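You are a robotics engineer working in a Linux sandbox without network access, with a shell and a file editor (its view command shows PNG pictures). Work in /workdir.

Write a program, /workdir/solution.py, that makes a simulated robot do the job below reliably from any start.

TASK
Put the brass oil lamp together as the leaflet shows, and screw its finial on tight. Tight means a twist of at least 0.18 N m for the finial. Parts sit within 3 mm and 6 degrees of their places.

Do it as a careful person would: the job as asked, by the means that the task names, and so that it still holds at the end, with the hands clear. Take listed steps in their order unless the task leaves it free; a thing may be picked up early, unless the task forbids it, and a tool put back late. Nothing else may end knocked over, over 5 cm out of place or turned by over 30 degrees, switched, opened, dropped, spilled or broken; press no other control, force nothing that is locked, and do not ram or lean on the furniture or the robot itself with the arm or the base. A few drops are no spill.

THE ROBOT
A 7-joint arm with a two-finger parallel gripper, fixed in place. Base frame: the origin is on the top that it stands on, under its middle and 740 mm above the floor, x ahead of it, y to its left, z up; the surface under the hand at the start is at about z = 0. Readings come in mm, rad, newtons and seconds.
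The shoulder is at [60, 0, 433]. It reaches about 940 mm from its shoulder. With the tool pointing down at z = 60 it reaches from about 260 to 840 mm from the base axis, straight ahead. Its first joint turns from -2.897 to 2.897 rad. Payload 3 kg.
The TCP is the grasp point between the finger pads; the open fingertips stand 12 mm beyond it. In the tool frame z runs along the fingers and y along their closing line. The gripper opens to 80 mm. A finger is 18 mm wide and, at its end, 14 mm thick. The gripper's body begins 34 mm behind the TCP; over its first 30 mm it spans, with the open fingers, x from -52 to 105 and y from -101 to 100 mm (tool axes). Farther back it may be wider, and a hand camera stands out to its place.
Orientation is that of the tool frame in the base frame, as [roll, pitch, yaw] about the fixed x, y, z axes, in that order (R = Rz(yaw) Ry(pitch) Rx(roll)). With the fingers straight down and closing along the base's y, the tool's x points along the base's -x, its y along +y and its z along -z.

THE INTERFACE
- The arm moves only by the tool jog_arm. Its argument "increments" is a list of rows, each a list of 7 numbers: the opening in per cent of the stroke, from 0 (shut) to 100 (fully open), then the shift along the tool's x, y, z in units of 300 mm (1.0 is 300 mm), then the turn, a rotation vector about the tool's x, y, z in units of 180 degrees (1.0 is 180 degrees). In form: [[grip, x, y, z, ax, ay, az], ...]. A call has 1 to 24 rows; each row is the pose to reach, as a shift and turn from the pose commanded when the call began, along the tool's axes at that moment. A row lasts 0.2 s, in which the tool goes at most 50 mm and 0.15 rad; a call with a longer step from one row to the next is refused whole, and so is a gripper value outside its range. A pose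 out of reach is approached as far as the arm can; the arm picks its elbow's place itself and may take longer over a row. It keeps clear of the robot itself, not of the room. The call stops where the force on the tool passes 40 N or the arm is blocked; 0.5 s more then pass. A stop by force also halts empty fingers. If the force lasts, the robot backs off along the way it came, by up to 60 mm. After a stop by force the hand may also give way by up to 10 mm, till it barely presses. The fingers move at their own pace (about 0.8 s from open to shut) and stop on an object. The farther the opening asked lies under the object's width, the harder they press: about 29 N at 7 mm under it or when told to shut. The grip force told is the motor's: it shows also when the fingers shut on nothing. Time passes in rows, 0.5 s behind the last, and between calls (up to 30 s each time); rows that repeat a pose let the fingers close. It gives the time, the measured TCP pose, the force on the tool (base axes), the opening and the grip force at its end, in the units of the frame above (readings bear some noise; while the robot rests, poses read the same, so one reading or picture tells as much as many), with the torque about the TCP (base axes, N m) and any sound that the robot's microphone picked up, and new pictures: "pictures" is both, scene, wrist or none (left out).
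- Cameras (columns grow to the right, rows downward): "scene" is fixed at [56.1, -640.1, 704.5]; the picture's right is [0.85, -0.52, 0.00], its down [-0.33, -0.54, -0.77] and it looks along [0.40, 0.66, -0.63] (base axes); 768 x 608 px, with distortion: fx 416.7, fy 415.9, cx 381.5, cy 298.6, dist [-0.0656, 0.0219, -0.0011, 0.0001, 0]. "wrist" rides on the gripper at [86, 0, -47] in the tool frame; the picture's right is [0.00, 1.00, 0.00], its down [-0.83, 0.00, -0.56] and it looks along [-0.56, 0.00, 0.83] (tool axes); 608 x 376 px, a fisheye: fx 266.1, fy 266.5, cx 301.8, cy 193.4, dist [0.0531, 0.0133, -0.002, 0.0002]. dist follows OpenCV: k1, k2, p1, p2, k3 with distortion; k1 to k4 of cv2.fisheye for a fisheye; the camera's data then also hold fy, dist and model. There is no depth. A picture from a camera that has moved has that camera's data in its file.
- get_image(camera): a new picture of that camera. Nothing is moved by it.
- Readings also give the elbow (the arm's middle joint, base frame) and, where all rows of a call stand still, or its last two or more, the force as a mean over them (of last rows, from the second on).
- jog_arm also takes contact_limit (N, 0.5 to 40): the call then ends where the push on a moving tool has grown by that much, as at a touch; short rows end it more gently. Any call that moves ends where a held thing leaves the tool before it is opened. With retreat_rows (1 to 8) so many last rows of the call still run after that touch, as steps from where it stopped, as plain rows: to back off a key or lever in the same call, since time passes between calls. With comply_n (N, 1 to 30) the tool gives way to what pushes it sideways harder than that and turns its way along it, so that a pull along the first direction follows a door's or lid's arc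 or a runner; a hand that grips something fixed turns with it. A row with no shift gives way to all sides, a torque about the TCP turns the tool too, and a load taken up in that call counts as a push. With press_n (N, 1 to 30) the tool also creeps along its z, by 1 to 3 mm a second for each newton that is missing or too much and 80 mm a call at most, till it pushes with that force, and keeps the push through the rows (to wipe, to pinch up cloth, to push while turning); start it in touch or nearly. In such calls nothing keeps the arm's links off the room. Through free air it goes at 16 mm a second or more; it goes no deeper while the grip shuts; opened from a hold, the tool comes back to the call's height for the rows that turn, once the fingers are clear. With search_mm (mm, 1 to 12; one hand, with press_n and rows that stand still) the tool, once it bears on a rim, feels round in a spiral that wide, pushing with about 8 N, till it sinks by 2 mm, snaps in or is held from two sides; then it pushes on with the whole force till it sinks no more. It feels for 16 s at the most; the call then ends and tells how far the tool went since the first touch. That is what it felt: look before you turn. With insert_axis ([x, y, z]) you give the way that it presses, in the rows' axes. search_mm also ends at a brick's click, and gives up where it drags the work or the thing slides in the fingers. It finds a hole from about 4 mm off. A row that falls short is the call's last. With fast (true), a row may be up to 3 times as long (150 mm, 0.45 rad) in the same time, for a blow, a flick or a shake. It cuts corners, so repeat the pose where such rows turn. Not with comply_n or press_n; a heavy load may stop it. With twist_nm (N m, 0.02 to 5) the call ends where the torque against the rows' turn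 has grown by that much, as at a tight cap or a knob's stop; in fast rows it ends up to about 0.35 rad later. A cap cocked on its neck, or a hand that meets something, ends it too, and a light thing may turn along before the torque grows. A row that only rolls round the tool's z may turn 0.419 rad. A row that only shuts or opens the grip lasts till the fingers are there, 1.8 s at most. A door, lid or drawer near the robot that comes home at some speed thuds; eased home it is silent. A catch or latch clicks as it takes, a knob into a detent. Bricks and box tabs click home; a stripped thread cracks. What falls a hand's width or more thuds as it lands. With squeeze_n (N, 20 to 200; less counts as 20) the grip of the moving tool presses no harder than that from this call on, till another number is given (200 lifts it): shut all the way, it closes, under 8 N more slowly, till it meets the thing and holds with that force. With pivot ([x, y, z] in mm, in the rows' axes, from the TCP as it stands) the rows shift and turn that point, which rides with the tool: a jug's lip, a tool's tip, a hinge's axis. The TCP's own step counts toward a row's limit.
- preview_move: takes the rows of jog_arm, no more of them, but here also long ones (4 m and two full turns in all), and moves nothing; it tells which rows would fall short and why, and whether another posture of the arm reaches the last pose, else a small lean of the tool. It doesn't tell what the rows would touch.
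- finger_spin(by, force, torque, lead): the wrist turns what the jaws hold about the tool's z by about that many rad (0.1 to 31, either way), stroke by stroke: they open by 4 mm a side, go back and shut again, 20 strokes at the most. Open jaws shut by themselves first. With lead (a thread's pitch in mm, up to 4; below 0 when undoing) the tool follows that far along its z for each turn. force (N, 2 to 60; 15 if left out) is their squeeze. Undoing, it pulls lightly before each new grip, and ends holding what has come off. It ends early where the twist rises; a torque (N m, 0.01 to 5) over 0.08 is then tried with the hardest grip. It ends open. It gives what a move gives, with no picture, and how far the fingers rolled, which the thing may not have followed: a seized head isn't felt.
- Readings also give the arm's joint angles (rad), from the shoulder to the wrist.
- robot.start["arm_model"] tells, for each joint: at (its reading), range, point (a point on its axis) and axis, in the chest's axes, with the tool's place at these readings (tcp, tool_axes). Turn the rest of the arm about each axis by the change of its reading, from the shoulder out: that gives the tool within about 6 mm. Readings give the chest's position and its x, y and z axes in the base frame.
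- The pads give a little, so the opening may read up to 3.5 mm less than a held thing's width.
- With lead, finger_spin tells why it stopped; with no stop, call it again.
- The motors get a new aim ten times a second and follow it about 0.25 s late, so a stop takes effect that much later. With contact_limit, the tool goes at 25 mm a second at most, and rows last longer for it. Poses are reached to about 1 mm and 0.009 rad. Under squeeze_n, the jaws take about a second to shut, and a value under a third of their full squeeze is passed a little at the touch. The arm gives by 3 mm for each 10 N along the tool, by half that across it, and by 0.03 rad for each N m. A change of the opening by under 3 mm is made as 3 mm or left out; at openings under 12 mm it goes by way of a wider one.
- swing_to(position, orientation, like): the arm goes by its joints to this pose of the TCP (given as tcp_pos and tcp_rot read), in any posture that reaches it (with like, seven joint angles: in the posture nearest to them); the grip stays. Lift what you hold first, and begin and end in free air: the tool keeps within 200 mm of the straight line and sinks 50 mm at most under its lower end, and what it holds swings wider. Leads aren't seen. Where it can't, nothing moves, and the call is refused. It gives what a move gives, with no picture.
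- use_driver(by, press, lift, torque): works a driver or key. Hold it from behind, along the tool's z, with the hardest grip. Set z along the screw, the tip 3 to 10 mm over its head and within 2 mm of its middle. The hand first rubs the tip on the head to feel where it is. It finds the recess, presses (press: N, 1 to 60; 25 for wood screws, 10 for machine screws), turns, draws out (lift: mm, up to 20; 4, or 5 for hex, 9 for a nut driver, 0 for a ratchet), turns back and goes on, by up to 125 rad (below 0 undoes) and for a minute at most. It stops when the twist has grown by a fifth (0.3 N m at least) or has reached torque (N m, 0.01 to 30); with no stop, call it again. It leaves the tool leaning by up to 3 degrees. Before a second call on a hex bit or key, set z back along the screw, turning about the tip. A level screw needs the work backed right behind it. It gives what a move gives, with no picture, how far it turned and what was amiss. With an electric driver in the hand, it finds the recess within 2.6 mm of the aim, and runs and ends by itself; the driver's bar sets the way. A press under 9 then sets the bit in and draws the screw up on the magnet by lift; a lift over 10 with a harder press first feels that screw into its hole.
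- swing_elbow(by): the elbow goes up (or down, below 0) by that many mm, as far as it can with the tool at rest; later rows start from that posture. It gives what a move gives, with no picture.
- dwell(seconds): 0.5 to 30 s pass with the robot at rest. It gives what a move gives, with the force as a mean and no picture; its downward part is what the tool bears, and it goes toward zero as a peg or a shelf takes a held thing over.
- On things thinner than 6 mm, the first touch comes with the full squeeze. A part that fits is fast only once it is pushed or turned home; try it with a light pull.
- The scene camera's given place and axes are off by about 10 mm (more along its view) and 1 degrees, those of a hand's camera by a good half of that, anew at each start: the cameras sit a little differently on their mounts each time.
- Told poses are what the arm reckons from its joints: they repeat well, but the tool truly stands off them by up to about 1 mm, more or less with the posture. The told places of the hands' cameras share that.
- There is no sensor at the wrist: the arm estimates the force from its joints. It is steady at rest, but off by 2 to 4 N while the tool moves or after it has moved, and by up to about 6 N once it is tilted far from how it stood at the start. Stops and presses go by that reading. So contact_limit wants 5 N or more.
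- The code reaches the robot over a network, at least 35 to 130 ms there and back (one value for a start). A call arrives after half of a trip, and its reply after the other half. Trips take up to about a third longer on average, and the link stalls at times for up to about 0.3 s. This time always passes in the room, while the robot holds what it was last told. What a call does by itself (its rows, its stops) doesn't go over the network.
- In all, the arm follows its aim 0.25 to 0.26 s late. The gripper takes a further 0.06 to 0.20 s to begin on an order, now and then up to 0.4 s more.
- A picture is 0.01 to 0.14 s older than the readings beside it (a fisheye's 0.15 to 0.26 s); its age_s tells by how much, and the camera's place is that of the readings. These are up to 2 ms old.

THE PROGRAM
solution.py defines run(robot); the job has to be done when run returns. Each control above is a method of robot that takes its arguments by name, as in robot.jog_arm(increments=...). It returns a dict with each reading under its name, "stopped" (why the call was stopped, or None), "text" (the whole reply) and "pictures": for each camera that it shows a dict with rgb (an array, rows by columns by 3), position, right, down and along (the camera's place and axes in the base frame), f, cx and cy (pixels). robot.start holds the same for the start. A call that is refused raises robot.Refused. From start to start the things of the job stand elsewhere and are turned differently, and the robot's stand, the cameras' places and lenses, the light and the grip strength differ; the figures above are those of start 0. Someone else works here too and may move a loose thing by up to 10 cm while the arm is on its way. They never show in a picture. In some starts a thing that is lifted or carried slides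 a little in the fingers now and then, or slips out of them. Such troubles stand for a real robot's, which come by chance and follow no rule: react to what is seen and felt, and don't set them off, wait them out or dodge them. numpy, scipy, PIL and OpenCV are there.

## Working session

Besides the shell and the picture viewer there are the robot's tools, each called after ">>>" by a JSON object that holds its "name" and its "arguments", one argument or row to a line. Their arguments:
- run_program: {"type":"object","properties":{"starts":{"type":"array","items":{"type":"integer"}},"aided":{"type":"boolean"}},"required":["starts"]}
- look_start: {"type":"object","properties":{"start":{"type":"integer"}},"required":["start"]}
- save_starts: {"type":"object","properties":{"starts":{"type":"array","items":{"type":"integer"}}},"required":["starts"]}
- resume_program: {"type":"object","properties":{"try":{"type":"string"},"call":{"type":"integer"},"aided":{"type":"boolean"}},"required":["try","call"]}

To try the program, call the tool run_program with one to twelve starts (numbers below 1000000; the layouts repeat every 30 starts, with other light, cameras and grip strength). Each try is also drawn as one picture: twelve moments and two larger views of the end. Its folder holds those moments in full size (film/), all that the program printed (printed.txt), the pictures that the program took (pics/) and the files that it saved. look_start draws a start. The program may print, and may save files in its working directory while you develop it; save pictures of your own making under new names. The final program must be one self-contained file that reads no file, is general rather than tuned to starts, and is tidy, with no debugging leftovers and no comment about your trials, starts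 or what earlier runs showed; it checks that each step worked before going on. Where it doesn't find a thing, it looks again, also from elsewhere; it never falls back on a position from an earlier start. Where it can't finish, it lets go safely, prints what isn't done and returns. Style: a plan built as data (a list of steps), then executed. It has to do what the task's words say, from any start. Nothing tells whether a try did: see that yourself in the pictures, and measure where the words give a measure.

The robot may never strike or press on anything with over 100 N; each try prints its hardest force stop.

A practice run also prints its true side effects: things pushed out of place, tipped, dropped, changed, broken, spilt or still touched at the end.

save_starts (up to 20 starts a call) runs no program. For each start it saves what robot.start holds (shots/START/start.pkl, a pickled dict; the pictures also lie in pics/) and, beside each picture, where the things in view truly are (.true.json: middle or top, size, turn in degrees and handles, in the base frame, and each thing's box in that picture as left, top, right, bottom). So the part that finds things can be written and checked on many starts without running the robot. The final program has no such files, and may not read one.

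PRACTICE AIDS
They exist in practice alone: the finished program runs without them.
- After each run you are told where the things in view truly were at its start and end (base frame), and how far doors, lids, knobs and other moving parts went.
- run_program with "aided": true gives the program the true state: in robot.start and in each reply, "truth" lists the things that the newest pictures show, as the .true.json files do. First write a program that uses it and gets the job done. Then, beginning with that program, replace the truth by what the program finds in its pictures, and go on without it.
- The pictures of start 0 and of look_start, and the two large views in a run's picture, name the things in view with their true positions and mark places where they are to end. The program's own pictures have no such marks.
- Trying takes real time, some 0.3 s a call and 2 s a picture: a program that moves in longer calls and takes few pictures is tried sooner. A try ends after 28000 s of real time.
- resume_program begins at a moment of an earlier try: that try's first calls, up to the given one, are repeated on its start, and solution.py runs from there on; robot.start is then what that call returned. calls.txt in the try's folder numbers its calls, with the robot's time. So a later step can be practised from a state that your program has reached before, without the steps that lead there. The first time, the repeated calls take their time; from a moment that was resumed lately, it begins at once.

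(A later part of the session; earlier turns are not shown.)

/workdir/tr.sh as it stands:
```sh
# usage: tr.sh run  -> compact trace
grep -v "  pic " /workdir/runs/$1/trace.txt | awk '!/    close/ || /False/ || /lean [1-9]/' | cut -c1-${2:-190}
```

>>> {"name": "run_program", "arguments": {
  "starts": [227,229,122,234,235,236,237,238,239,242,259,257],
  "aided": true
}}

```text
start 227: the program ran to its end; ended at 830 s after 358 calls; force stops 0; side effects: none; picture: runs/041_start227/film.png
truly, at the start (base frame, mm): lamp foot middle [408.0, -19.0, 103.0], turned 139.0 degrees; bell piece middle [203.0, -44.0, 9.0], turned -164.0 degrees; vase piece middle [669.0, 350.0, 15.0], turned -80.0 degrees; disc piece middle [265.0, 129.0, 6.0], turned 102.0 degrees; spool piece middle [352.0, 72.0, 12.0], turned 137.0 degrees; large oil dish middle [327.0, -147.0, 13.0], turned 118.0 degrees; ball piece middle [397.0, 182.0, 10.0], turned -48.0 degrees; small oil dish middle [682.0, 81.0, 11.0], turned -117.0 degrees; cone piece middle [245.0, -282.0, 6.0], turned -61.0 degrees; finial middle [587.0, 16.0, 14.0], turned -97.0 degrees; leaflet middle [562.0, -234.0, 133.0], turned -132.0 degrees
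truly, at the end (base frame, mm): lamp foot middle [408.0, -19.0, 103.0], turned 138.0 degrees; bell piece middle [409.0, -19.0, 41.0], turned -154.0 degrees; vase piece middle [409.0, -19.0, 65.0], turned 149.0 degrees; disc piece middle [408.0, -19.0, 86.0], turned 61.0 degrees; spool piece middle [409.0, -19.0, 104.0], turned 86.0 degrees; large oil dish middle [409.0, -19.0, 129.0], turned 128.0 degrees; ball piece middle [409.0, -19.0, 152.0], turned -138.0 degrees; small oil dish middle [409.0, -19.0, 173.0], turned 153.0 degrees; cone piece middle [408.0, -19.0, 190.0], turned 48.0 degrees; finial middle [408.0, -19.0, 218.0], turned 33.0 degrees; leaflet middle [562.0, -234.0, 133.0], turned -132.0 degrees
The lamp is put together and its finial is tight.

start 229: the program ran to its end; ended at 800 s after 350 calls; force stops 0; side effects: none; picture: runs/041_start229/film.png
truly, at the start (base frame, mm): lamp foot middle [279.0, 494.0, 103.0], turned -138.0 degrees; bell piece middle [190.0, 369.0, 9.0], turned -107.0 degrees; vase piece middle [7.0, 757.0, 15.0], turned 130.0 degrees; disc piece middle [68.0, 460.0, 6.0], turned 21.0 degrees; spool piece middle [49.0, 565.0, 12.0], turned -86.0 degrees; large oil dish middle [301.0, 270.0, 13.0], turned 89.0 degrees; ball piece middle [112.0, 576.0, 10.0], turned -112.0 degrees; small oil dish middle [222.0, 774.0, 11.0], turned 31.0 degrees; cone piece middle [453.0, 230.0, 6.0], turned 106.0 degrees; finial middle [154.0, 469.0, 14.0], turned -85.0 degrees
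truly, at the end (base frame, mm): lamp foot middle [280.0, 495.0, 103.0], turned -138.0 degrees; bell piece middle [279.0, 494.0, 41.0], turned -136.0 degrees; vase piece middle [279.0, 495.0, 65.0], turned 18.0 degrees; disc piece middle [280.0, 494.0, 86.0], turned -10.0 degrees; large oil dish middle [279.0, 494.0, 129.0], turned 120.0 degrees; ball piece middle [280.0, 495.0, 152.0], turned -152.0 degrees; small oil dish middle [280.0, 495.0, 173.0], turned -69.0 degrees; cone piece middle [280.0, 494.0, 190.0], turned -164.0 degrees; finial middle [280.0, 495.0, 218.0], turned -134.0 degrees; leaflet middle [510.0, 545.0, 133.0], turned -89.0 degrees
put the large dish on the rod: the fingers did not close on the large dish as they should
The lamp is put together and its finial is tight.

start 122: the program ran to its end; ended at 784 s after 326 calls; force stops 0; side effects: none; picture: runs/041_start122/film.png
truly, at the start (base frame, mm): lamp foot middle [295.0, 228.0, 103.0], turned -8.0 degrees; bell piece middle [170.0, 165.0, 9.0], turned -98.0 degrees; vase piece middle [303.0, 551.0, 15.0], turned -122.0 degrees; disc piece middle [188.0, 37.0, 6.0], turned -53.0 degrees; spool piece middle [177.0, 461.0, 12.0], turned 18.0 degrees; large oil dish middle [345.0, 18.0, 13.0], turned 33.0 degrees; ball piece middle [184.0, 298.0, 10.0], turned 163.0 degrees; small oil dish middle [100.0, 261.0, 11.0], turned -88.0 degrees; cone piece middle [226.0, -114.0, 6.0], turned -125.0 degrees; finial middle [253.0, 331.0, 14.0], turned 14.0 degrees; leaflet middle [535.0, 333.0, 133.0], turned -94.0 degrees
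truly, at the end (base frame, mm): lamp foot middle [295.0, 228.0, 103.0], turned -8.0 degrees; bell piece middle [295.0, 228.0, 41.0], turned -58.0 degrees; vase piece middle [295.0, 228.0, 65.0], turned 138.0 degrees; disc piece middle [296.0, 228.0, 86.0], turned -33.0 degrees; spool piece middle [295.0, 227.0, 104.0], turned -52.0 degrees; large oil dish middle [295.0, 228.0, 129.0], turned 80.0 degrees; ball piece middle [295.0, 228.0, 152.0], turned 102.0 degrees; small oil dish middle [295.0, 228.0, 173.0], turned -138.0 degrees; cone piece middle [295.0, 228.0, 190.0], turned -59.0 degrees; finial middle [295.0, 228.0, 218.0], turned -77.0 degrees; leaflet middle [535.0, 333.0, 133.0], turned -94.0 degrees
The lamp is put together and its finial is tight.

start 234: the program ran to its end; ended at 833 s after 343 calls; force stops 0; side effects: none; picture: runs/041_start234/film.png
truly, at the start (base frame, mm): lamp foot middle [237.0, 493.0, 103.0], turned -169.0 degrees; bell piece middle [232.0, 228.0, 9.0], turned -89.0 degrees; vase piece middle [345.0, 642.0, 15.0], turned 114.0 degrees; disc piece middle [409.0, 5.0, 6.0], turned -91.0 degrees; spool piece middle [93.0, 662.0, 12.0], turned -145.0 degrees; large oil dish middle [321.0, 273.0, 13.0], turned -179.0 degrees; ball piece middle [276.0, 669.0, 10.0], turned -10.0 degrees; small oil dish middle [78.0, 350.0, 11.0], turned 118.0 degrees; cone piece middle [172.0, 288.0, 6.0], turned -49.0 degrees; finial middle [191.0, 632.0, 14.0], turned 159.0 degrees; leaflet middle [509.0, 355.0, 133.0], turned -93.0 degrees
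truly, at the end (base frame, mm): lamp foot middle [237.0, 493.0, 103.0], turned -170.0 degrees; bell piece middle [237.0, 493.0, 41.0], turned -90.0 degrees; vase piece middle [237.0, 493.0, 65.0], turned 144.0 degrees; disc piece middle [237.0, 493.0, 86.0], turned -2.0 degrees; large oil dish middle [237.0, 492.0, 129.0], turned 160.0 degrees; ball piece middle [238.0, 493.0, 152.0], turned -61.0 degrees; small oil dish middle [237.0, 493.0, 173.0], turned 87.0 degrees; cone piece middle [238.0, 493.0, 190.0], turned -10.0 degrees; finial middle [237.0, 493.0, 218.0], turned -96.0 degrees; leaflet middle [509.0, 355.0, 133.0], turned -93.0 degrees
The lamp is put together and its finial is tight.

start 235: the program ran to its end; ended at 768 s after 317 calls; force stops 0; side effects: none; picture: runs/041_start235/film.png
truly, at the start (base frame, mm): lamp foot middle [473.0, 133.0, 103.0], turned 47.0 degrees; bell piece middle [204.0, -92.0, 9.0], turned -155.0 degrees; vase piece middle [432.0, 0.0, 15.0], turned -123.0 degrees; disc piece middle [210.0, -210.0, 6.0], turned 40.0 degrees; spool piece middle [272.0, 61.0, 12.0], turned 143.0 degrees; large oil dish middle [326.0, -133.0, 13.0], turned -42.0 degrees; ball piece middle [602.0, 85.0, 10.0], turned 46.0 degrees; small oil dish middle [621.0, 361.0, 11.0], turned 9.0 degrees; cone piece middle [345.0, 18.0, 6.0], turned 109.0 degrees; finial middle [713.0, 71.0, 14.0], turned -92.0 degrees; leaflet middle [549.0, -243.0, 133.0], turned -138.0 degrees
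truly, at the end (base frame, mm): lamp foot middle [473.0, 133.0, 103.0], turned 47.0 degrees; bell piece middle [472.0, 133.0, 41.0], turned -105.0 degrees; vase piece middle [473.0, 133.0, 65.0], turned -106.0 degrees; disc piece middle [473.0, 133.0, 86.0], turned 120.0 degrees; large oil dish middle [472.0, 133.0, 129.0], turned -13.0 degrees; ball piece middle [473.0, 132.0, 152.0], turned 36.0 degrees; small oil dish middle [473.0, 132.0, 173.0], turned -63.0 degrees; cone piece middle [473.0, 132.0, 190.0], turned 149.0 degrees; finial middle [473.0, 133.0, 218.0], turned 55.0 degrees; leaflet middle [549.0, -243.0, 133.0], turned -138.0 degrees
The lamp is put together and its finial is tight.

start 236: the program ran to its end; ended at 788 s after 327 calls; force stops 0; side effects: none; picture: runs/041_start236/film.png
truly, at the start (base frame, mm): lamp foot middle [164.0, 304.0, 103.0], turned -31.0 degrees; bell piece middle [171.0, 142.0, 9.0], turned -97.0 degrees; vase piece middle [354.0, 480.0, 15.0], turned -164.0 degrees; disc piece middle [338.0, 51.0, 6.0], turned -92.0 degrees; spool piece middle [42.0, 466.0, 12.0], turned -81.0 degrees; large oil dish middle [345.0, 160.0, 13.0], turned -24.0 degrees; ball piece middle [216.0, 425.0, 10.0], turned -71.0 degrees; small oil dish middle [378.0, 366.0, 11.0], turned -4.0 degrees; cone piece middle [427.0, -47.0, 6.0], turned -32.0 degrees; finial middle [121.0, 443.0, 14.0], turned -138.0 degrees; leaflet middle [556.0, 317.0, 133.0], turned -96.0 degrees
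truly, at the end (base frame, mm): lamp foot middle [163.0, 304.0, 103.0], turned -32.0 degrees; bell piece middle [164.0, 304.0, 41.0], turned -48.0 degrees; vase piece middle [163.0, 304.0, 65.0], turned 124.0 degrees; disc piece middle [164.0, 304.0, 86.0], turned 27.0 degrees; large oil dish middle [163.0, 304.0, 129.0], turned -46.0 degrees; ball piece middle [163.0, 304.0, 152.0], turned -122.0 degrees; small oil dish middle [163.0, 304.0, 173.0], turned -65.0 degrees; cone piece middle [163.0, 304.0, 190.0], turned 86.0 degrees; finial middle [163.0, 304.0, 218.0], turned -19.0 degrees; leaflet middle [556.0, 317.0, 133.0], turned -96.0 degrees
The lamp is put together and its finial is tight.

start 237: the program ran to its end; ended at 620 s after 296 calls; force stops 0; side effects: none; picture: runs/041_start237/film.png
truly, at the start (base frame, mm): lamp foot middle [428.0, 4.0, 103.0], turned 32.0 degrees; bell piece middle [257.0, -66.0, 9.0], turned -113.0 degrees; vase piece middle [750.0, 323.0, 15.0], turned -137.0 degrees; disc piece middle [336.0, 98.0, 6.0], turned 93.0 degrees; spool piece middle [664.0, 124.0, 12.0], turned 17.0 degrees; large oil dish middle [321.0, -191.0, 13.0], turned -123.0 degrees; ball piece middle [649.0, 258.0, 10.0], turned 158.0 degrees; small oil dish middle [504.0, 165.0, 11.0], turned -85.0 degrees; cone piece middle [305.0, -358.0, 6.0], turned -62.0 degrees; finial middle [399.0, 232.0, 14.0], turned 161.0 degrees; leaflet middle [622.0, -152.0, 133.0], turned -133.0 degrees
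truly, at the end (base frame, mm): lamp foot middle [428.0, 4.0, 103.0], turned 32.0 degrees; bell piece middle [428.0, 4.0, 41.0], turned -93.0 degrees; vase piece middle [428.0, 4.0, 65.0], turned 87.0 degrees; disc piece middle [428.0, 5.0, 86.0], turned 64.0 degrees; large oil dish middle [429.0, 4.0, 129.0], turned -103.0 degrees; small oil dish middle [428.0, 4.0, 173.0], turned -175.0 degrees; cone piece middle [428.0, 5.0, 190.0], turned 38.0 degrees; finial middle [488.0, -49.0, 11.0], turned -91.0 degrees; leaflet middle [624.0, -154.0, 133.0], turned -133.0 degrees
start the finial on its thread: the finial slipped out of the fingers
start the finial on its thread: there is no room to pick the finial up
start the finial on its thread: there is no room to pick the finial up
start the finial on its thread: there is no room to pick the finial up
start the finial on its thread: there is no room to pick the finial up
start the finial on its thread: there is no room to pick the finial up
Stopped: a step did not work in 6 attempts. Not done: start the finial on its thread; screw the finial tight

start 238: the program ran to its end; ended at 1178 s after 561 calls; force stops 0; side effects: none; picture: runs/041_start238/film.png
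truly, at the start (base frame, mm): lamp foot middle [385.0, 224.0, 103.0], turned -40.0 degrees; bell piece middle [314.0, 121.0, 9.0], turned -99.0 degrees; vase piece middle [647.0, 204.0, 15.0], turned -111.0 degrees; disc piece middle [176.0, 50.0, 6.0], turned -103.0 degrees; spool piece middle [505.0, 32.0, 12.0], turned 87.0 degrees; large oil dish middle [336.0, -86.0, 13.0], turned 75.0 degrees; ball piece middle [500.0, 315.0, 10.0], turned 53.0 degrees; small oil dish middle [738.0, 280.0, 11.0], turned 4.0 degrees; cone piece middle [416.0, 61.0, 6.0], turned -92.0 degrees; finial middle [470.0, 119.0, 14.0], turned 31.0 degrees; leaflet middle [705.0, -10.0, 133.0], turned -136.0 degrees
truly, at the end (base frame, mm): lamp foot middle [452.0, 219.0, 103.0], turned -42.0 degrees; bell piece middle [452.0, 219.0, 41.0], turned -70.0 degrees; vase piece middle [452.0, 219.0, 65.0], turned -1.0 degrees; disc piece middle [451.0, 219.0, 86.0], turned -93.0 degrees; large oil dish middle [452.0, 218.0, 129.0], turned 107.0 degrees; ball piece middle [452.0, 219.0, 152.0], turned -8.0 degrees; small oil dish middle [452.0, 219.0, 173.0], turned -37.0 degrees; cone piece middle [452.0, 219.0, 190.0], turned -34.0 degrees; finial middle [452.0, 219.0, 218.0], turned -171.0 degrees; leaflet middle [705.0, -10.0, 133.0], turned -136.0 degrees
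put the vase on the rod: the vase slipped out of the fingers
put the vase on the rod: the vase sits askew in the fingers
put the vase on the rod: the vase sits askew in the fingers
put the vase on the rod: the vase sits askew in the fingers
put the vase on the rod: the vase slipped out of the fingers
put the small dish on the rod: the small dish slipped out of the fingers
put the small dish on the rod: the small dish slipped out of the fingers
The lamp is put together and its finial is tight.

start 239: the program ran to its end; ended at 770 s after 337 calls; force stops 0; side effects: none; picture: runs/041_start239/film.png
truly, at the start (base frame, mm): lamp foot middle [470.0, 136.0, 103.0], turned -51.0 degrees; bell piece middle [293.0, 112.0, 9.0], turned -141.0 degrees; vase piece middle [593.0, 480.0, 15.0], turned 141.0 degrees; disc piece middle [274.0, -40.0, 6.0], turned 34.0 degrees; spool piece middle [595.0, 296.0, 12.0], turned -46.0 degrees; large oil dish middle [407.0, -11.0, 13.0], turned -135.0 degrees; ball piece middle [777.0, 427.0, 10.0], turned -116.0 degrees; small oil dish middle [399.0, 266.0, 11.0], turned 42.0 degrees; cone piece middle [306.0, 226.0, 6.0], turned 144.0 degrees; finial middle [577.0, 183.0, 14.0], turned -8.0 degrees
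truly, at the end (base frame, mm): lamp foot middle [470.0, 136.0, 103.0], turned -52.0 degrees; bell piece middle [470.0, 136.0, 41.0], turned -172.0 degrees; vase piece middle [470.0, 136.0, 65.0], turned 60.0 degrees; disc piece middle [471.0, 136.0, 86.0], turned 63.0 degrees; large oil dish middle [470.0, 136.0, 129.0], turned -115.0 degrees; ball piece middle [470.0, 136.0, 152.0], turned 123.0 degrees; small oil dish middle [471.0, 136.0, 173.0], turned -38.0 degrees; cone piece middle [471.0, 136.0, 190.0], turned 83.0 degrees; finial middle [470.0, 136.0, 218.0], turned 19.0 degrees; leaflet middle [644.0, -69.0, 133.0], turned -131.0 degrees
The lamp is put together and its finial is tight.

start 242: the program ran to its end; ended at 824 s after 346 calls; force stops 0; side effects: none; picture: runs/041_start242/film.png
truly, at the start (base frame, mm): lamp foot middle [295.0, 228.0, 103.0], turned -8.0 degrees; bell piece middle [170.0, 165.0, 9.0], turned -98.0 degrees; vase piece middle [303.0, 551.0, 15.0], turned -122.0 degrees; disc piece middle [188.0, 37.0, 6.0], turned -53.0 degrees; spool piece middle [177.0, 461.0, 12.0], turned 18.0 degrees; large oil dish middle [345.0, 18.0, 13.0], turned 33.0 degrees; ball piece middle [184.0, 298.0, 10.0], turned 163.0 degrees; small oil dish middle [100.0, 261.0, 11.0], turned -88.0 degrees; cone piece middle [226.0, -114.0, 6.0], turned -125.0 degrees; finial middle [253.0, 331.0, 14.0], turned 14.0 degrees
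truly, at the end (base frame, mm): lamp foot middle [296.0, 228.0, 103.0], turned -8.0 degrees; bell piece middle [295.0, 227.0, 41.0], turned -58.0 degrees; vase piece middle [295.0, 228.0, 65.0], turned -33.0 degrees; disc piece middle [295.0, 228.0, 86.0], turned -34.0 degrees; large oil dish middle [295.0, 228.0, 129.0], turned 102.0 degrees; ball piece middle [296.0, 228.0, 152.0], turned 102.0 degrees; small oil dish middle [295.0, 227.0, 173.0], turned -138.0 degrees; cone piece middle [295.0, 228.0, 190.0], turned -57.0 degrees; finial middle [296.0, 228.0, 218.0], turned -57.0 degrees; leaflet middle [535.0, 333.0, 133.0], turned -94.0 degrees
The lamp is put together and its finial is tight.

start 259: the program ran to its end; ended at 819 s after 359 calls; force stops 0; side effects: none; picture: runs/041_start259/film.png
truly, at the start (base frame, mm): lamp foot middle [280.0, 494.0, 103.0], turned -138.0 degrees; bell piece middle [190.0, 368.0, 9.0], turned -107.0 degrees; vase piece middle [7.0, 757.0, 15.0], turned 130.0 degrees; disc piece middle [68.0, 460.0, 6.0], turned 21.0 degrees; spool piece middle [49.0, 565.0, 12.0], turned -86.0 degrees; large oil dish middle [301.0, 270.0, 13.0], turned 89.0 degrees; ball piece middle [112.0, 576.0, 10.0], turned -112.0 degrees; small oil dish middle [222.0, 773.0, 11.0], turned 31.0 degrees; cone piece middle [453.0, 230.0, 6.0], turned 106.0 degrees; finial middle [155.0, 468.0, 14.0], turned -85.0 degrees; leaflet middle [511.0, 545.0, 133.0], turned -89.0 degrees
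truly, at the end (base frame, mm): lamp foot middle [280.0, 494.0, 103.0], turned -138.0 degrees; bell piece middle [279.0, 495.0, 41.0], turned -133.0 degrees; vase piece middle [280.0, 494.0, 65.0], turned 18.0 degrees; disc piece middle [280.0, 495.0, 86.0], turned -10.0 degrees; large oil dish middle [279.0, 495.0, 129.0], turned 110.0 degrees; ball piece middle [280.0, 494.0, 152.0], turned -153.0 degrees; small oil dish middle [279.0, 495.0, 173.0], turned -74.0 degrees; cone piece middle [280.0, 494.0, 190.0], turned -158.0 degrees; finial middle [280.0, 494.0, 218.0], turned -34.0 degrees; leaflet middle [511.0, 545.0, 133.0], turned -89.0 degrees
put the large dish on the rod: the large dish slipped out of the fingers
The lamp is put together and its finial is tight.

start 257: the program ran to its end; ended at 820 s after 354 calls; force stops 0; side effects: none; picture: runs/041_start257/film.png
truly, at the start (base frame, mm): lamp foot middle [408.0, -19.0, 103.0], turned 139.0 degrees; bell piece middle [203.0, -44.0, 9.0], turned -164.0 degrees; vase piece middle [669.0, 350.0, 15.0], turned -80.0 degrees; disc piece middle [265.0, 129.0, 6.0], turned 102.0 degrees; spool piece middle [352.0, 72.0, 12.0], turned 137.0 degrees; large oil dish middle [327.0, -147.0, 13.0], turned 118.0 degrees; ball piece middle [397.0, 182.0, 10.0], turned -48.0 degrees; small oil dish middle [682.0, 81.0, 11.0], turned -117.0 degrees; cone piece middle [245.0, -282.0, 6.0], turned -61.0 degrees; finial middle [587.0, 16.0, 14.0], turned -97.0 degrees; leaflet middle [562.0, -234.0, 133.0], turned -132.0 degrees
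truly, at the end (base frame, mm): lamp foot middle [408.0, -19.0, 103.0], turned 139.0 degrees; bell piece middle [409.0, -19.0, 41.0], turned -154.0 degrees; vase piece middle [408.0, -19.0, 65.0], turned 149.0 degrees; disc piece middle [409.0, -19.0, 86.0], turned 61.0 degrees; large oil dish middle [408.0, -18.0, 129.0], turned 128.0 degrees; ball piece middle [409.0, -19.0, 152.0], turned -138.0 degrees; small oil dish middle [409.0, -19.0, 173.0], turned 153.0 degrees; cone piece middle [408.0, -19.0, 190.0], turned -2.0 degrees; finial middle [408.0, -19.0, 218.0], turned -10.0 degrees; leaflet middle [562.0, -234.0, 133.0], turned -132.0 degrees
The lamp is put together and its finial is tight.
```

```bash
cd /workdir; sh tr.sh 041_start237 200 | grep -v "X visit\|swing off True" | sed -n '/take cone/,$p' | head -36; echo; sh tr.sh 041_start238 170 | grep -v "X visit\|swing off True\|height\|wrench\|finger_spin\|sits_at" | head -70
```

```text
 468.1 take cone threading_grips True q [-1.7  0.8  0.4  2.   0.2  1.1  0.5] tilt 0.72 gap 29.3 N 25.9
 468.1   ! detour 3
 478.1 sight lamp [427.9   3.9   0. ] [-0.1 -0.1] q [-0.1  0.3  0.1  2.2  0.1  1.4  0.1]
 485.3 enter [  0.    0.5 200.4]
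 497.2     height cone 0.5 [428.0, 5.0, 190.0]
 497.2 sits_at cone True real 904 q [-0.4  0.1  0.2  2.4  0.2  0.9 -2.7]
 518.6 take finial moving_grips True q [ 0.5  0.6  0.5  2.5 -1.7  1.2 -0.1] tilt 0.90 gap 26.7 N 25.6
 536.2 put_down []
 541.6 search ['finial']
 557.5 take finial threading_grips True q [ 0.7  0.4  0.   2.5 -0.   0.3  0.1] tilt 0.00 gap 26.5 N 26.2
 559.9   ! swing_to start_thread>enter>sight>visit>travel tcp [512.1  74.6 218.3] gap 0.0 F [3.4, -0.7, 1.4] the held thing left the tool; the commanded pose is now the measured one thud 
 559.9   ! swing off False [-0.   0.1 -0.   2.6  0.   0.5  0.3] [ 0.2  0.1 -0.   2.5  0.   0.5  0.2]
 561.4   X check_hold Failure the finial slipped out of the fingers
 561.4   X travel Failure the finial slipped out of the fingers
 561.4   X sight Failure the finial slipped out of the fingers
 561.4   X enter Failure the finial slipped out of the fingers
 568.7     height finial None [488.0, -49.0, 11.0]
 571.4     height finial None [488.0, -49.0, 11.0]
 574.7     height finial None [488.0, -49.0, 11.0]
 574.7 sits_at finial False real 1020 q [-0.8 -0.1  0.5  2.6  0.5  0.9 -2.4]
 579.9 search ['finial']
 581.8   X take OutOfReach no pose for it is in reach and clear
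 585.8   X take OutOfReach no pose for it is in reach and clear
 587.6   X take OutOfReach no pose for it is in reach and clear
 591.2   X take OutOfReach no pose for it is in reach and clear
 593.3   X take OutOfReach no pose for it is in reach and clear
 596.7   X take OutOfReach no pose for it is in reach and clear
 596.7 sits_at finial False real 1048 q [ 0.2  0.4  0.   1.9 -0.   1.3  0. ]
 598.7   X take OutOfReach no pose for it is in reach and clear
 602.3   X take OutOfReach no pose for it is in reach and clear
 602.3 sits_at finial False real 1055 q [ 0.2  0.4  0.   1.9 -0.   1.3  0. ]
 604.1   X take OutOfReach no pose for it is in reach and clear
 608.0   X take OutOfReach no pose for it is in reach and clear
 608.0 sits_at finial False real 1063 q [ 0.2  0.4  0.   1.9 -0.   1.3  0. ]
 610.2   X take OutOfReach no pose for it is in reach and clear
 614.3   X take OutOfReach no pose for it is in reach and clear

  13.3 calibrate [-12.    3.3   1.9] spread 0.12 tips 0 things 9 named 9
  37.8 calibrate [-6.5  3.4 15.5] spread 0.17 tips 0 things 10 named 10
  37.8 calibrate [-6.   2.9 15.3] spread 0.16 tips 3 things 10 named 10
  37.8 search ['small dish', 'vase', 'spool', 'finial', 'ball', 'cone', 'large dish', 'bell', 'disc']
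  90.2 take bell threading_grips True q [-0.1  0.5  0.3  2.4  0.1  0.9  0.3] tilt 0.72 gap 39.4 N 40.8
  96.9     close bell moved [-0.1 -0.   0.6] lean 2 err [0.1 0.2 0.2] tilt 0
  96.9 sight lamp [452.  219.3   0. ] [0.  0.3] q [0.4 0.5 0.1 1.8 0.  1.5 0.1]
 104.1 enter [ -0.2  -0.3 199.7]
 148.4     close vase False
 151.1   ! jog_arm thread>fetch>take>leave>move tcp [619.  279.2 106.5] gap 4.3 F [-1.7, -0.6, 0.6] stopped in row 11: the held thing left the tool; the commanded pose is
 152.7   X check_hold Failure the vase slipped out of the fingers
 152.7   X take Failure the vase slipped out of the fingers
 180.2 take vase moving_grips True q [ 0.2  0.9  0.2  1.4  0.   1.3 -2.8] tilt -0.53 gap 35.6 N 41.0
 199.9 put_down [('finial', array([469.5, 119.6,  13.5]), array([0.9, 0.5, 0. ])), ('vase', array([323.3, 380.9,  15. ]), array([0., 0., 1.]))]
 213.0     close vase False
 215.9 take vase threading_grips True q [ 1.2  0.9 -0.1  1.6 -0.1  1.4 -0.2] tilt 0.72 gap 35.6 N 41.2
 219.2     close vase moved [-0.1  1.2 -4.8] lean 21 err [-0.1  1.7 -5.1] tilt 0
 219.2 sight lamp [451.9 219.1   0. ] [-0.1  0.1] q [ 0.6  0.5 -0.1  1.8 -0.1  1.5 -0.1]
 219.2   X enter Failure the vase sits askew in the fingers
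 235.2 put_down [('finial', array([469.4, 120. ,  13.5]), array([0.9, 0.5, 0. ])), ('vase', array([302.1, 234.6,  15. ]), array([0., 0., 1.]))]
 250.4     close vase False
 253.4 take vase threading_grips True q [ 1.6  0.6 -0.4  2.3 -0.2  0.9 -0.4] tilt 0.72 gap 35.3 N 40.9
 256.4     close vase moved [ 1.5 -0.9 -0.6] lean 19 err [ 1.3 -0.1 -0.4] tilt 0
 263.2 sight lamp [451.9 219.1   0. ] [-0.1  0.1] q [0.4 0.5 0.  1.8 0.2 1.6 0.2]
 263.2   X enter Failure the vase sits askew in the fingers
 274.3   ! jog_arm thread>fetch>put_down>move tcp [301.1 322.3  17.6] gap 35.0 F [-0.7, 0.0, 2.4] stopped in row 7: the force on the tool changed by as much as was asked;
 277.6 put_down [('finial', array([469.5, 119.4,  13.5]), array([0.9, 0.5, 0. ])), ('vase', array([297.3, 320.7,  15. ]), array([0., 0., 1.]))]
 294.9     close vase False
 298.1 take vase threading_grips True q [ 1.8  0.7 -0.5  2.2 -0.2  0.9 -0.6] tilt 0.72 gap 35.0 N 41.2
 309.5     close vase moved [-0.8 -0.6 -2.2] lean 19 err [-1.  -1.6 -2.3] tilt 0
 313.9 sight lamp [452.1 218.9   0. ] [ 0.1 -0.1] q [-0.8  0.4  1.   2.4  0.6  0.9  0.8]
 313.9   X enter Failure the vase sits askew in the fingers
 326.9   ! jog_arm thread>fetch>put_down>move tcp [337.4 369.   17.5] gap 35.0 F [-0.4, 0.3, -0.5] stopped in row 10: the force on the tool changed by as much as was aske
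 330.4 put_down [('finial', array([469.4, 119.1,  13.5]), array([0.9, 0.5, 0. ])), ('vase', array([332.5, 369.4,  15. ]), array([0., 0., 1.]))]
 348.1     close vase False
 350.3   ! jog_arm thread>fetch>take>leave>move tcp [279.9 388.1  79. ] gap 0.0 F [-0.4, 1.4, -0.3] stopped in row 8: the held thing left the tool; the commanded pose is 
 351.9   X check_hold Failure the vase slipped out of the fingers
 351.9   X take Failure the vase slipped out of the fingers
 383.6 search ['small dish', 'spool', 'finial', 'ball', 'cone', 'large dish', 'disc', 'vase']
 402.0 take vase threading_grips True q [0.8 0.9 0.1 1.6 0.  1.3 0.2] tilt 0.72 gap 35.3 N 40.6
 406.7     close vase moved [ 0.  -0.5 -2.1] lean 4 err [-0.1  0.4  0.1] tilt 2
 406.7 sight lamp [451.9 218.8   0. ] [-0.1 -0.2] q [ 1.9  0.4 -1.1  2.4 -0.5  0.8 -0.9]
 414.4 enter [  0.1  -0.1 200.1]
 458.3 take disc threading_grips True q [ 0.3  0.5  0.   2.6 -0.   0.9  0. ] tilt 0.85 gap 44.6 N 40.9
 463.7     close disc moved [-0.3 -0.2  1.5] lean 3 err [-0.4 -0.3  1.8] tilt 5
 463.7 sight lamp [452.  219.1   0. ] [-0.   0.1] q [ 0.5  0.5  0.   1.8 -0.   1.6 -0. ]
 470.8 enter [ -0.7   0.4 199.8]
 508.0 take spool threading_grips True q [-0.3  0.6  0.6  2.2 -1.   1.2 -0.2] tilt 0.72 gap 22.9 N 41.2
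 515.2 sight lamp [452.  219.1   0. ] [-0.   0.1] q [ 0.6  0.5 -0.1  1.8 -0.1  1.5 -0.1]
 522.1 enter [  0.1   0.4 200.3]
 560.2 take large dish threading_grips True q [-0.   0.5 -0.1  2.3 -0.1  1.  -0.1] tilt 0.72 gap 21.4 N 40.6
 565.7     close large dish moved [ 0.5  0.2 -0.6] lean 1 err [ 0.   0.1 -0.4] tilt 17
 565.7 sight lamp [452.2 219.    0. ] [0.2 0. ] q [ 0.5  0.4 -0.   2.  -0.   1.2 -0. ]
 573.6 enter [ -0.6  -0.7 199.4]
 577.9   ! jog_arm thread>move tcp [452.4 218.8 144. ] gap 21.4 F [-2.8, -0.5, -1.3] stopped in row 18: the force on the tool changed by as much as was asked; the command
 613.6 take ball threading_grips True q [ 1.5  0.9 -0.6  1.9 -0.2  0.8 -0.9] tilt 0.72 gap 28.8 N 40.5
 617.6 sight lamp [452.1 219.    0. ] [ 0.1 -0. ] q [ 0.9  0.5 -0.2  1.9 -0.2  1.4 -0.3]
 624.5 enter [  0.1   0.2 199.8]
 662.7   ! jog_arm thread>fetch>take>leave>move tcp [687.6 309.9  92.5] gap 0.0 F [-3.3, 0.7, -1.3] stopped in row 8: the held thing left the tool; the commanded pose is 
 664.1   X check_hold Failure the small dish slipped out of the fingers
 664.1   X take Failure the small dish slipped out of the fingers
 702.4 search ['finial', 'cone', 'small dish']
 726.8   ! jog_arm thread>fetch>take>leave>move tcp [703.6 284.5  77.9] gap 0.0 F [-1.1, 2.3, -1.6] stopped in row 7: the held thing left the tool; the commanded pose is 
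 728.2   X check_hold Failure the small dish slipped out of the fingers
 728.2   X take Failure the small dish slipped out of the fingers
 764.9 take small dish threading_grips True q [ 1.   1.3 -0.5  1.  -0.2  1.2 -1.1] tilt 0.72 gap 21.1 N 40.3
 769.3     close small dish moved [ 0.1  0.3 -1. ] lean 2 err [ 0.2 -0.2 -0.9] tilt 6
 769.3 sight lamp [452. 219.   0.] [-0. -0.] q [ 1.   0.4 -0.4  2.  -0.2  1.3 -0.5]
 776.4 enter [  0.2   0.2 199.9]
 791.8   ! detour 3
```

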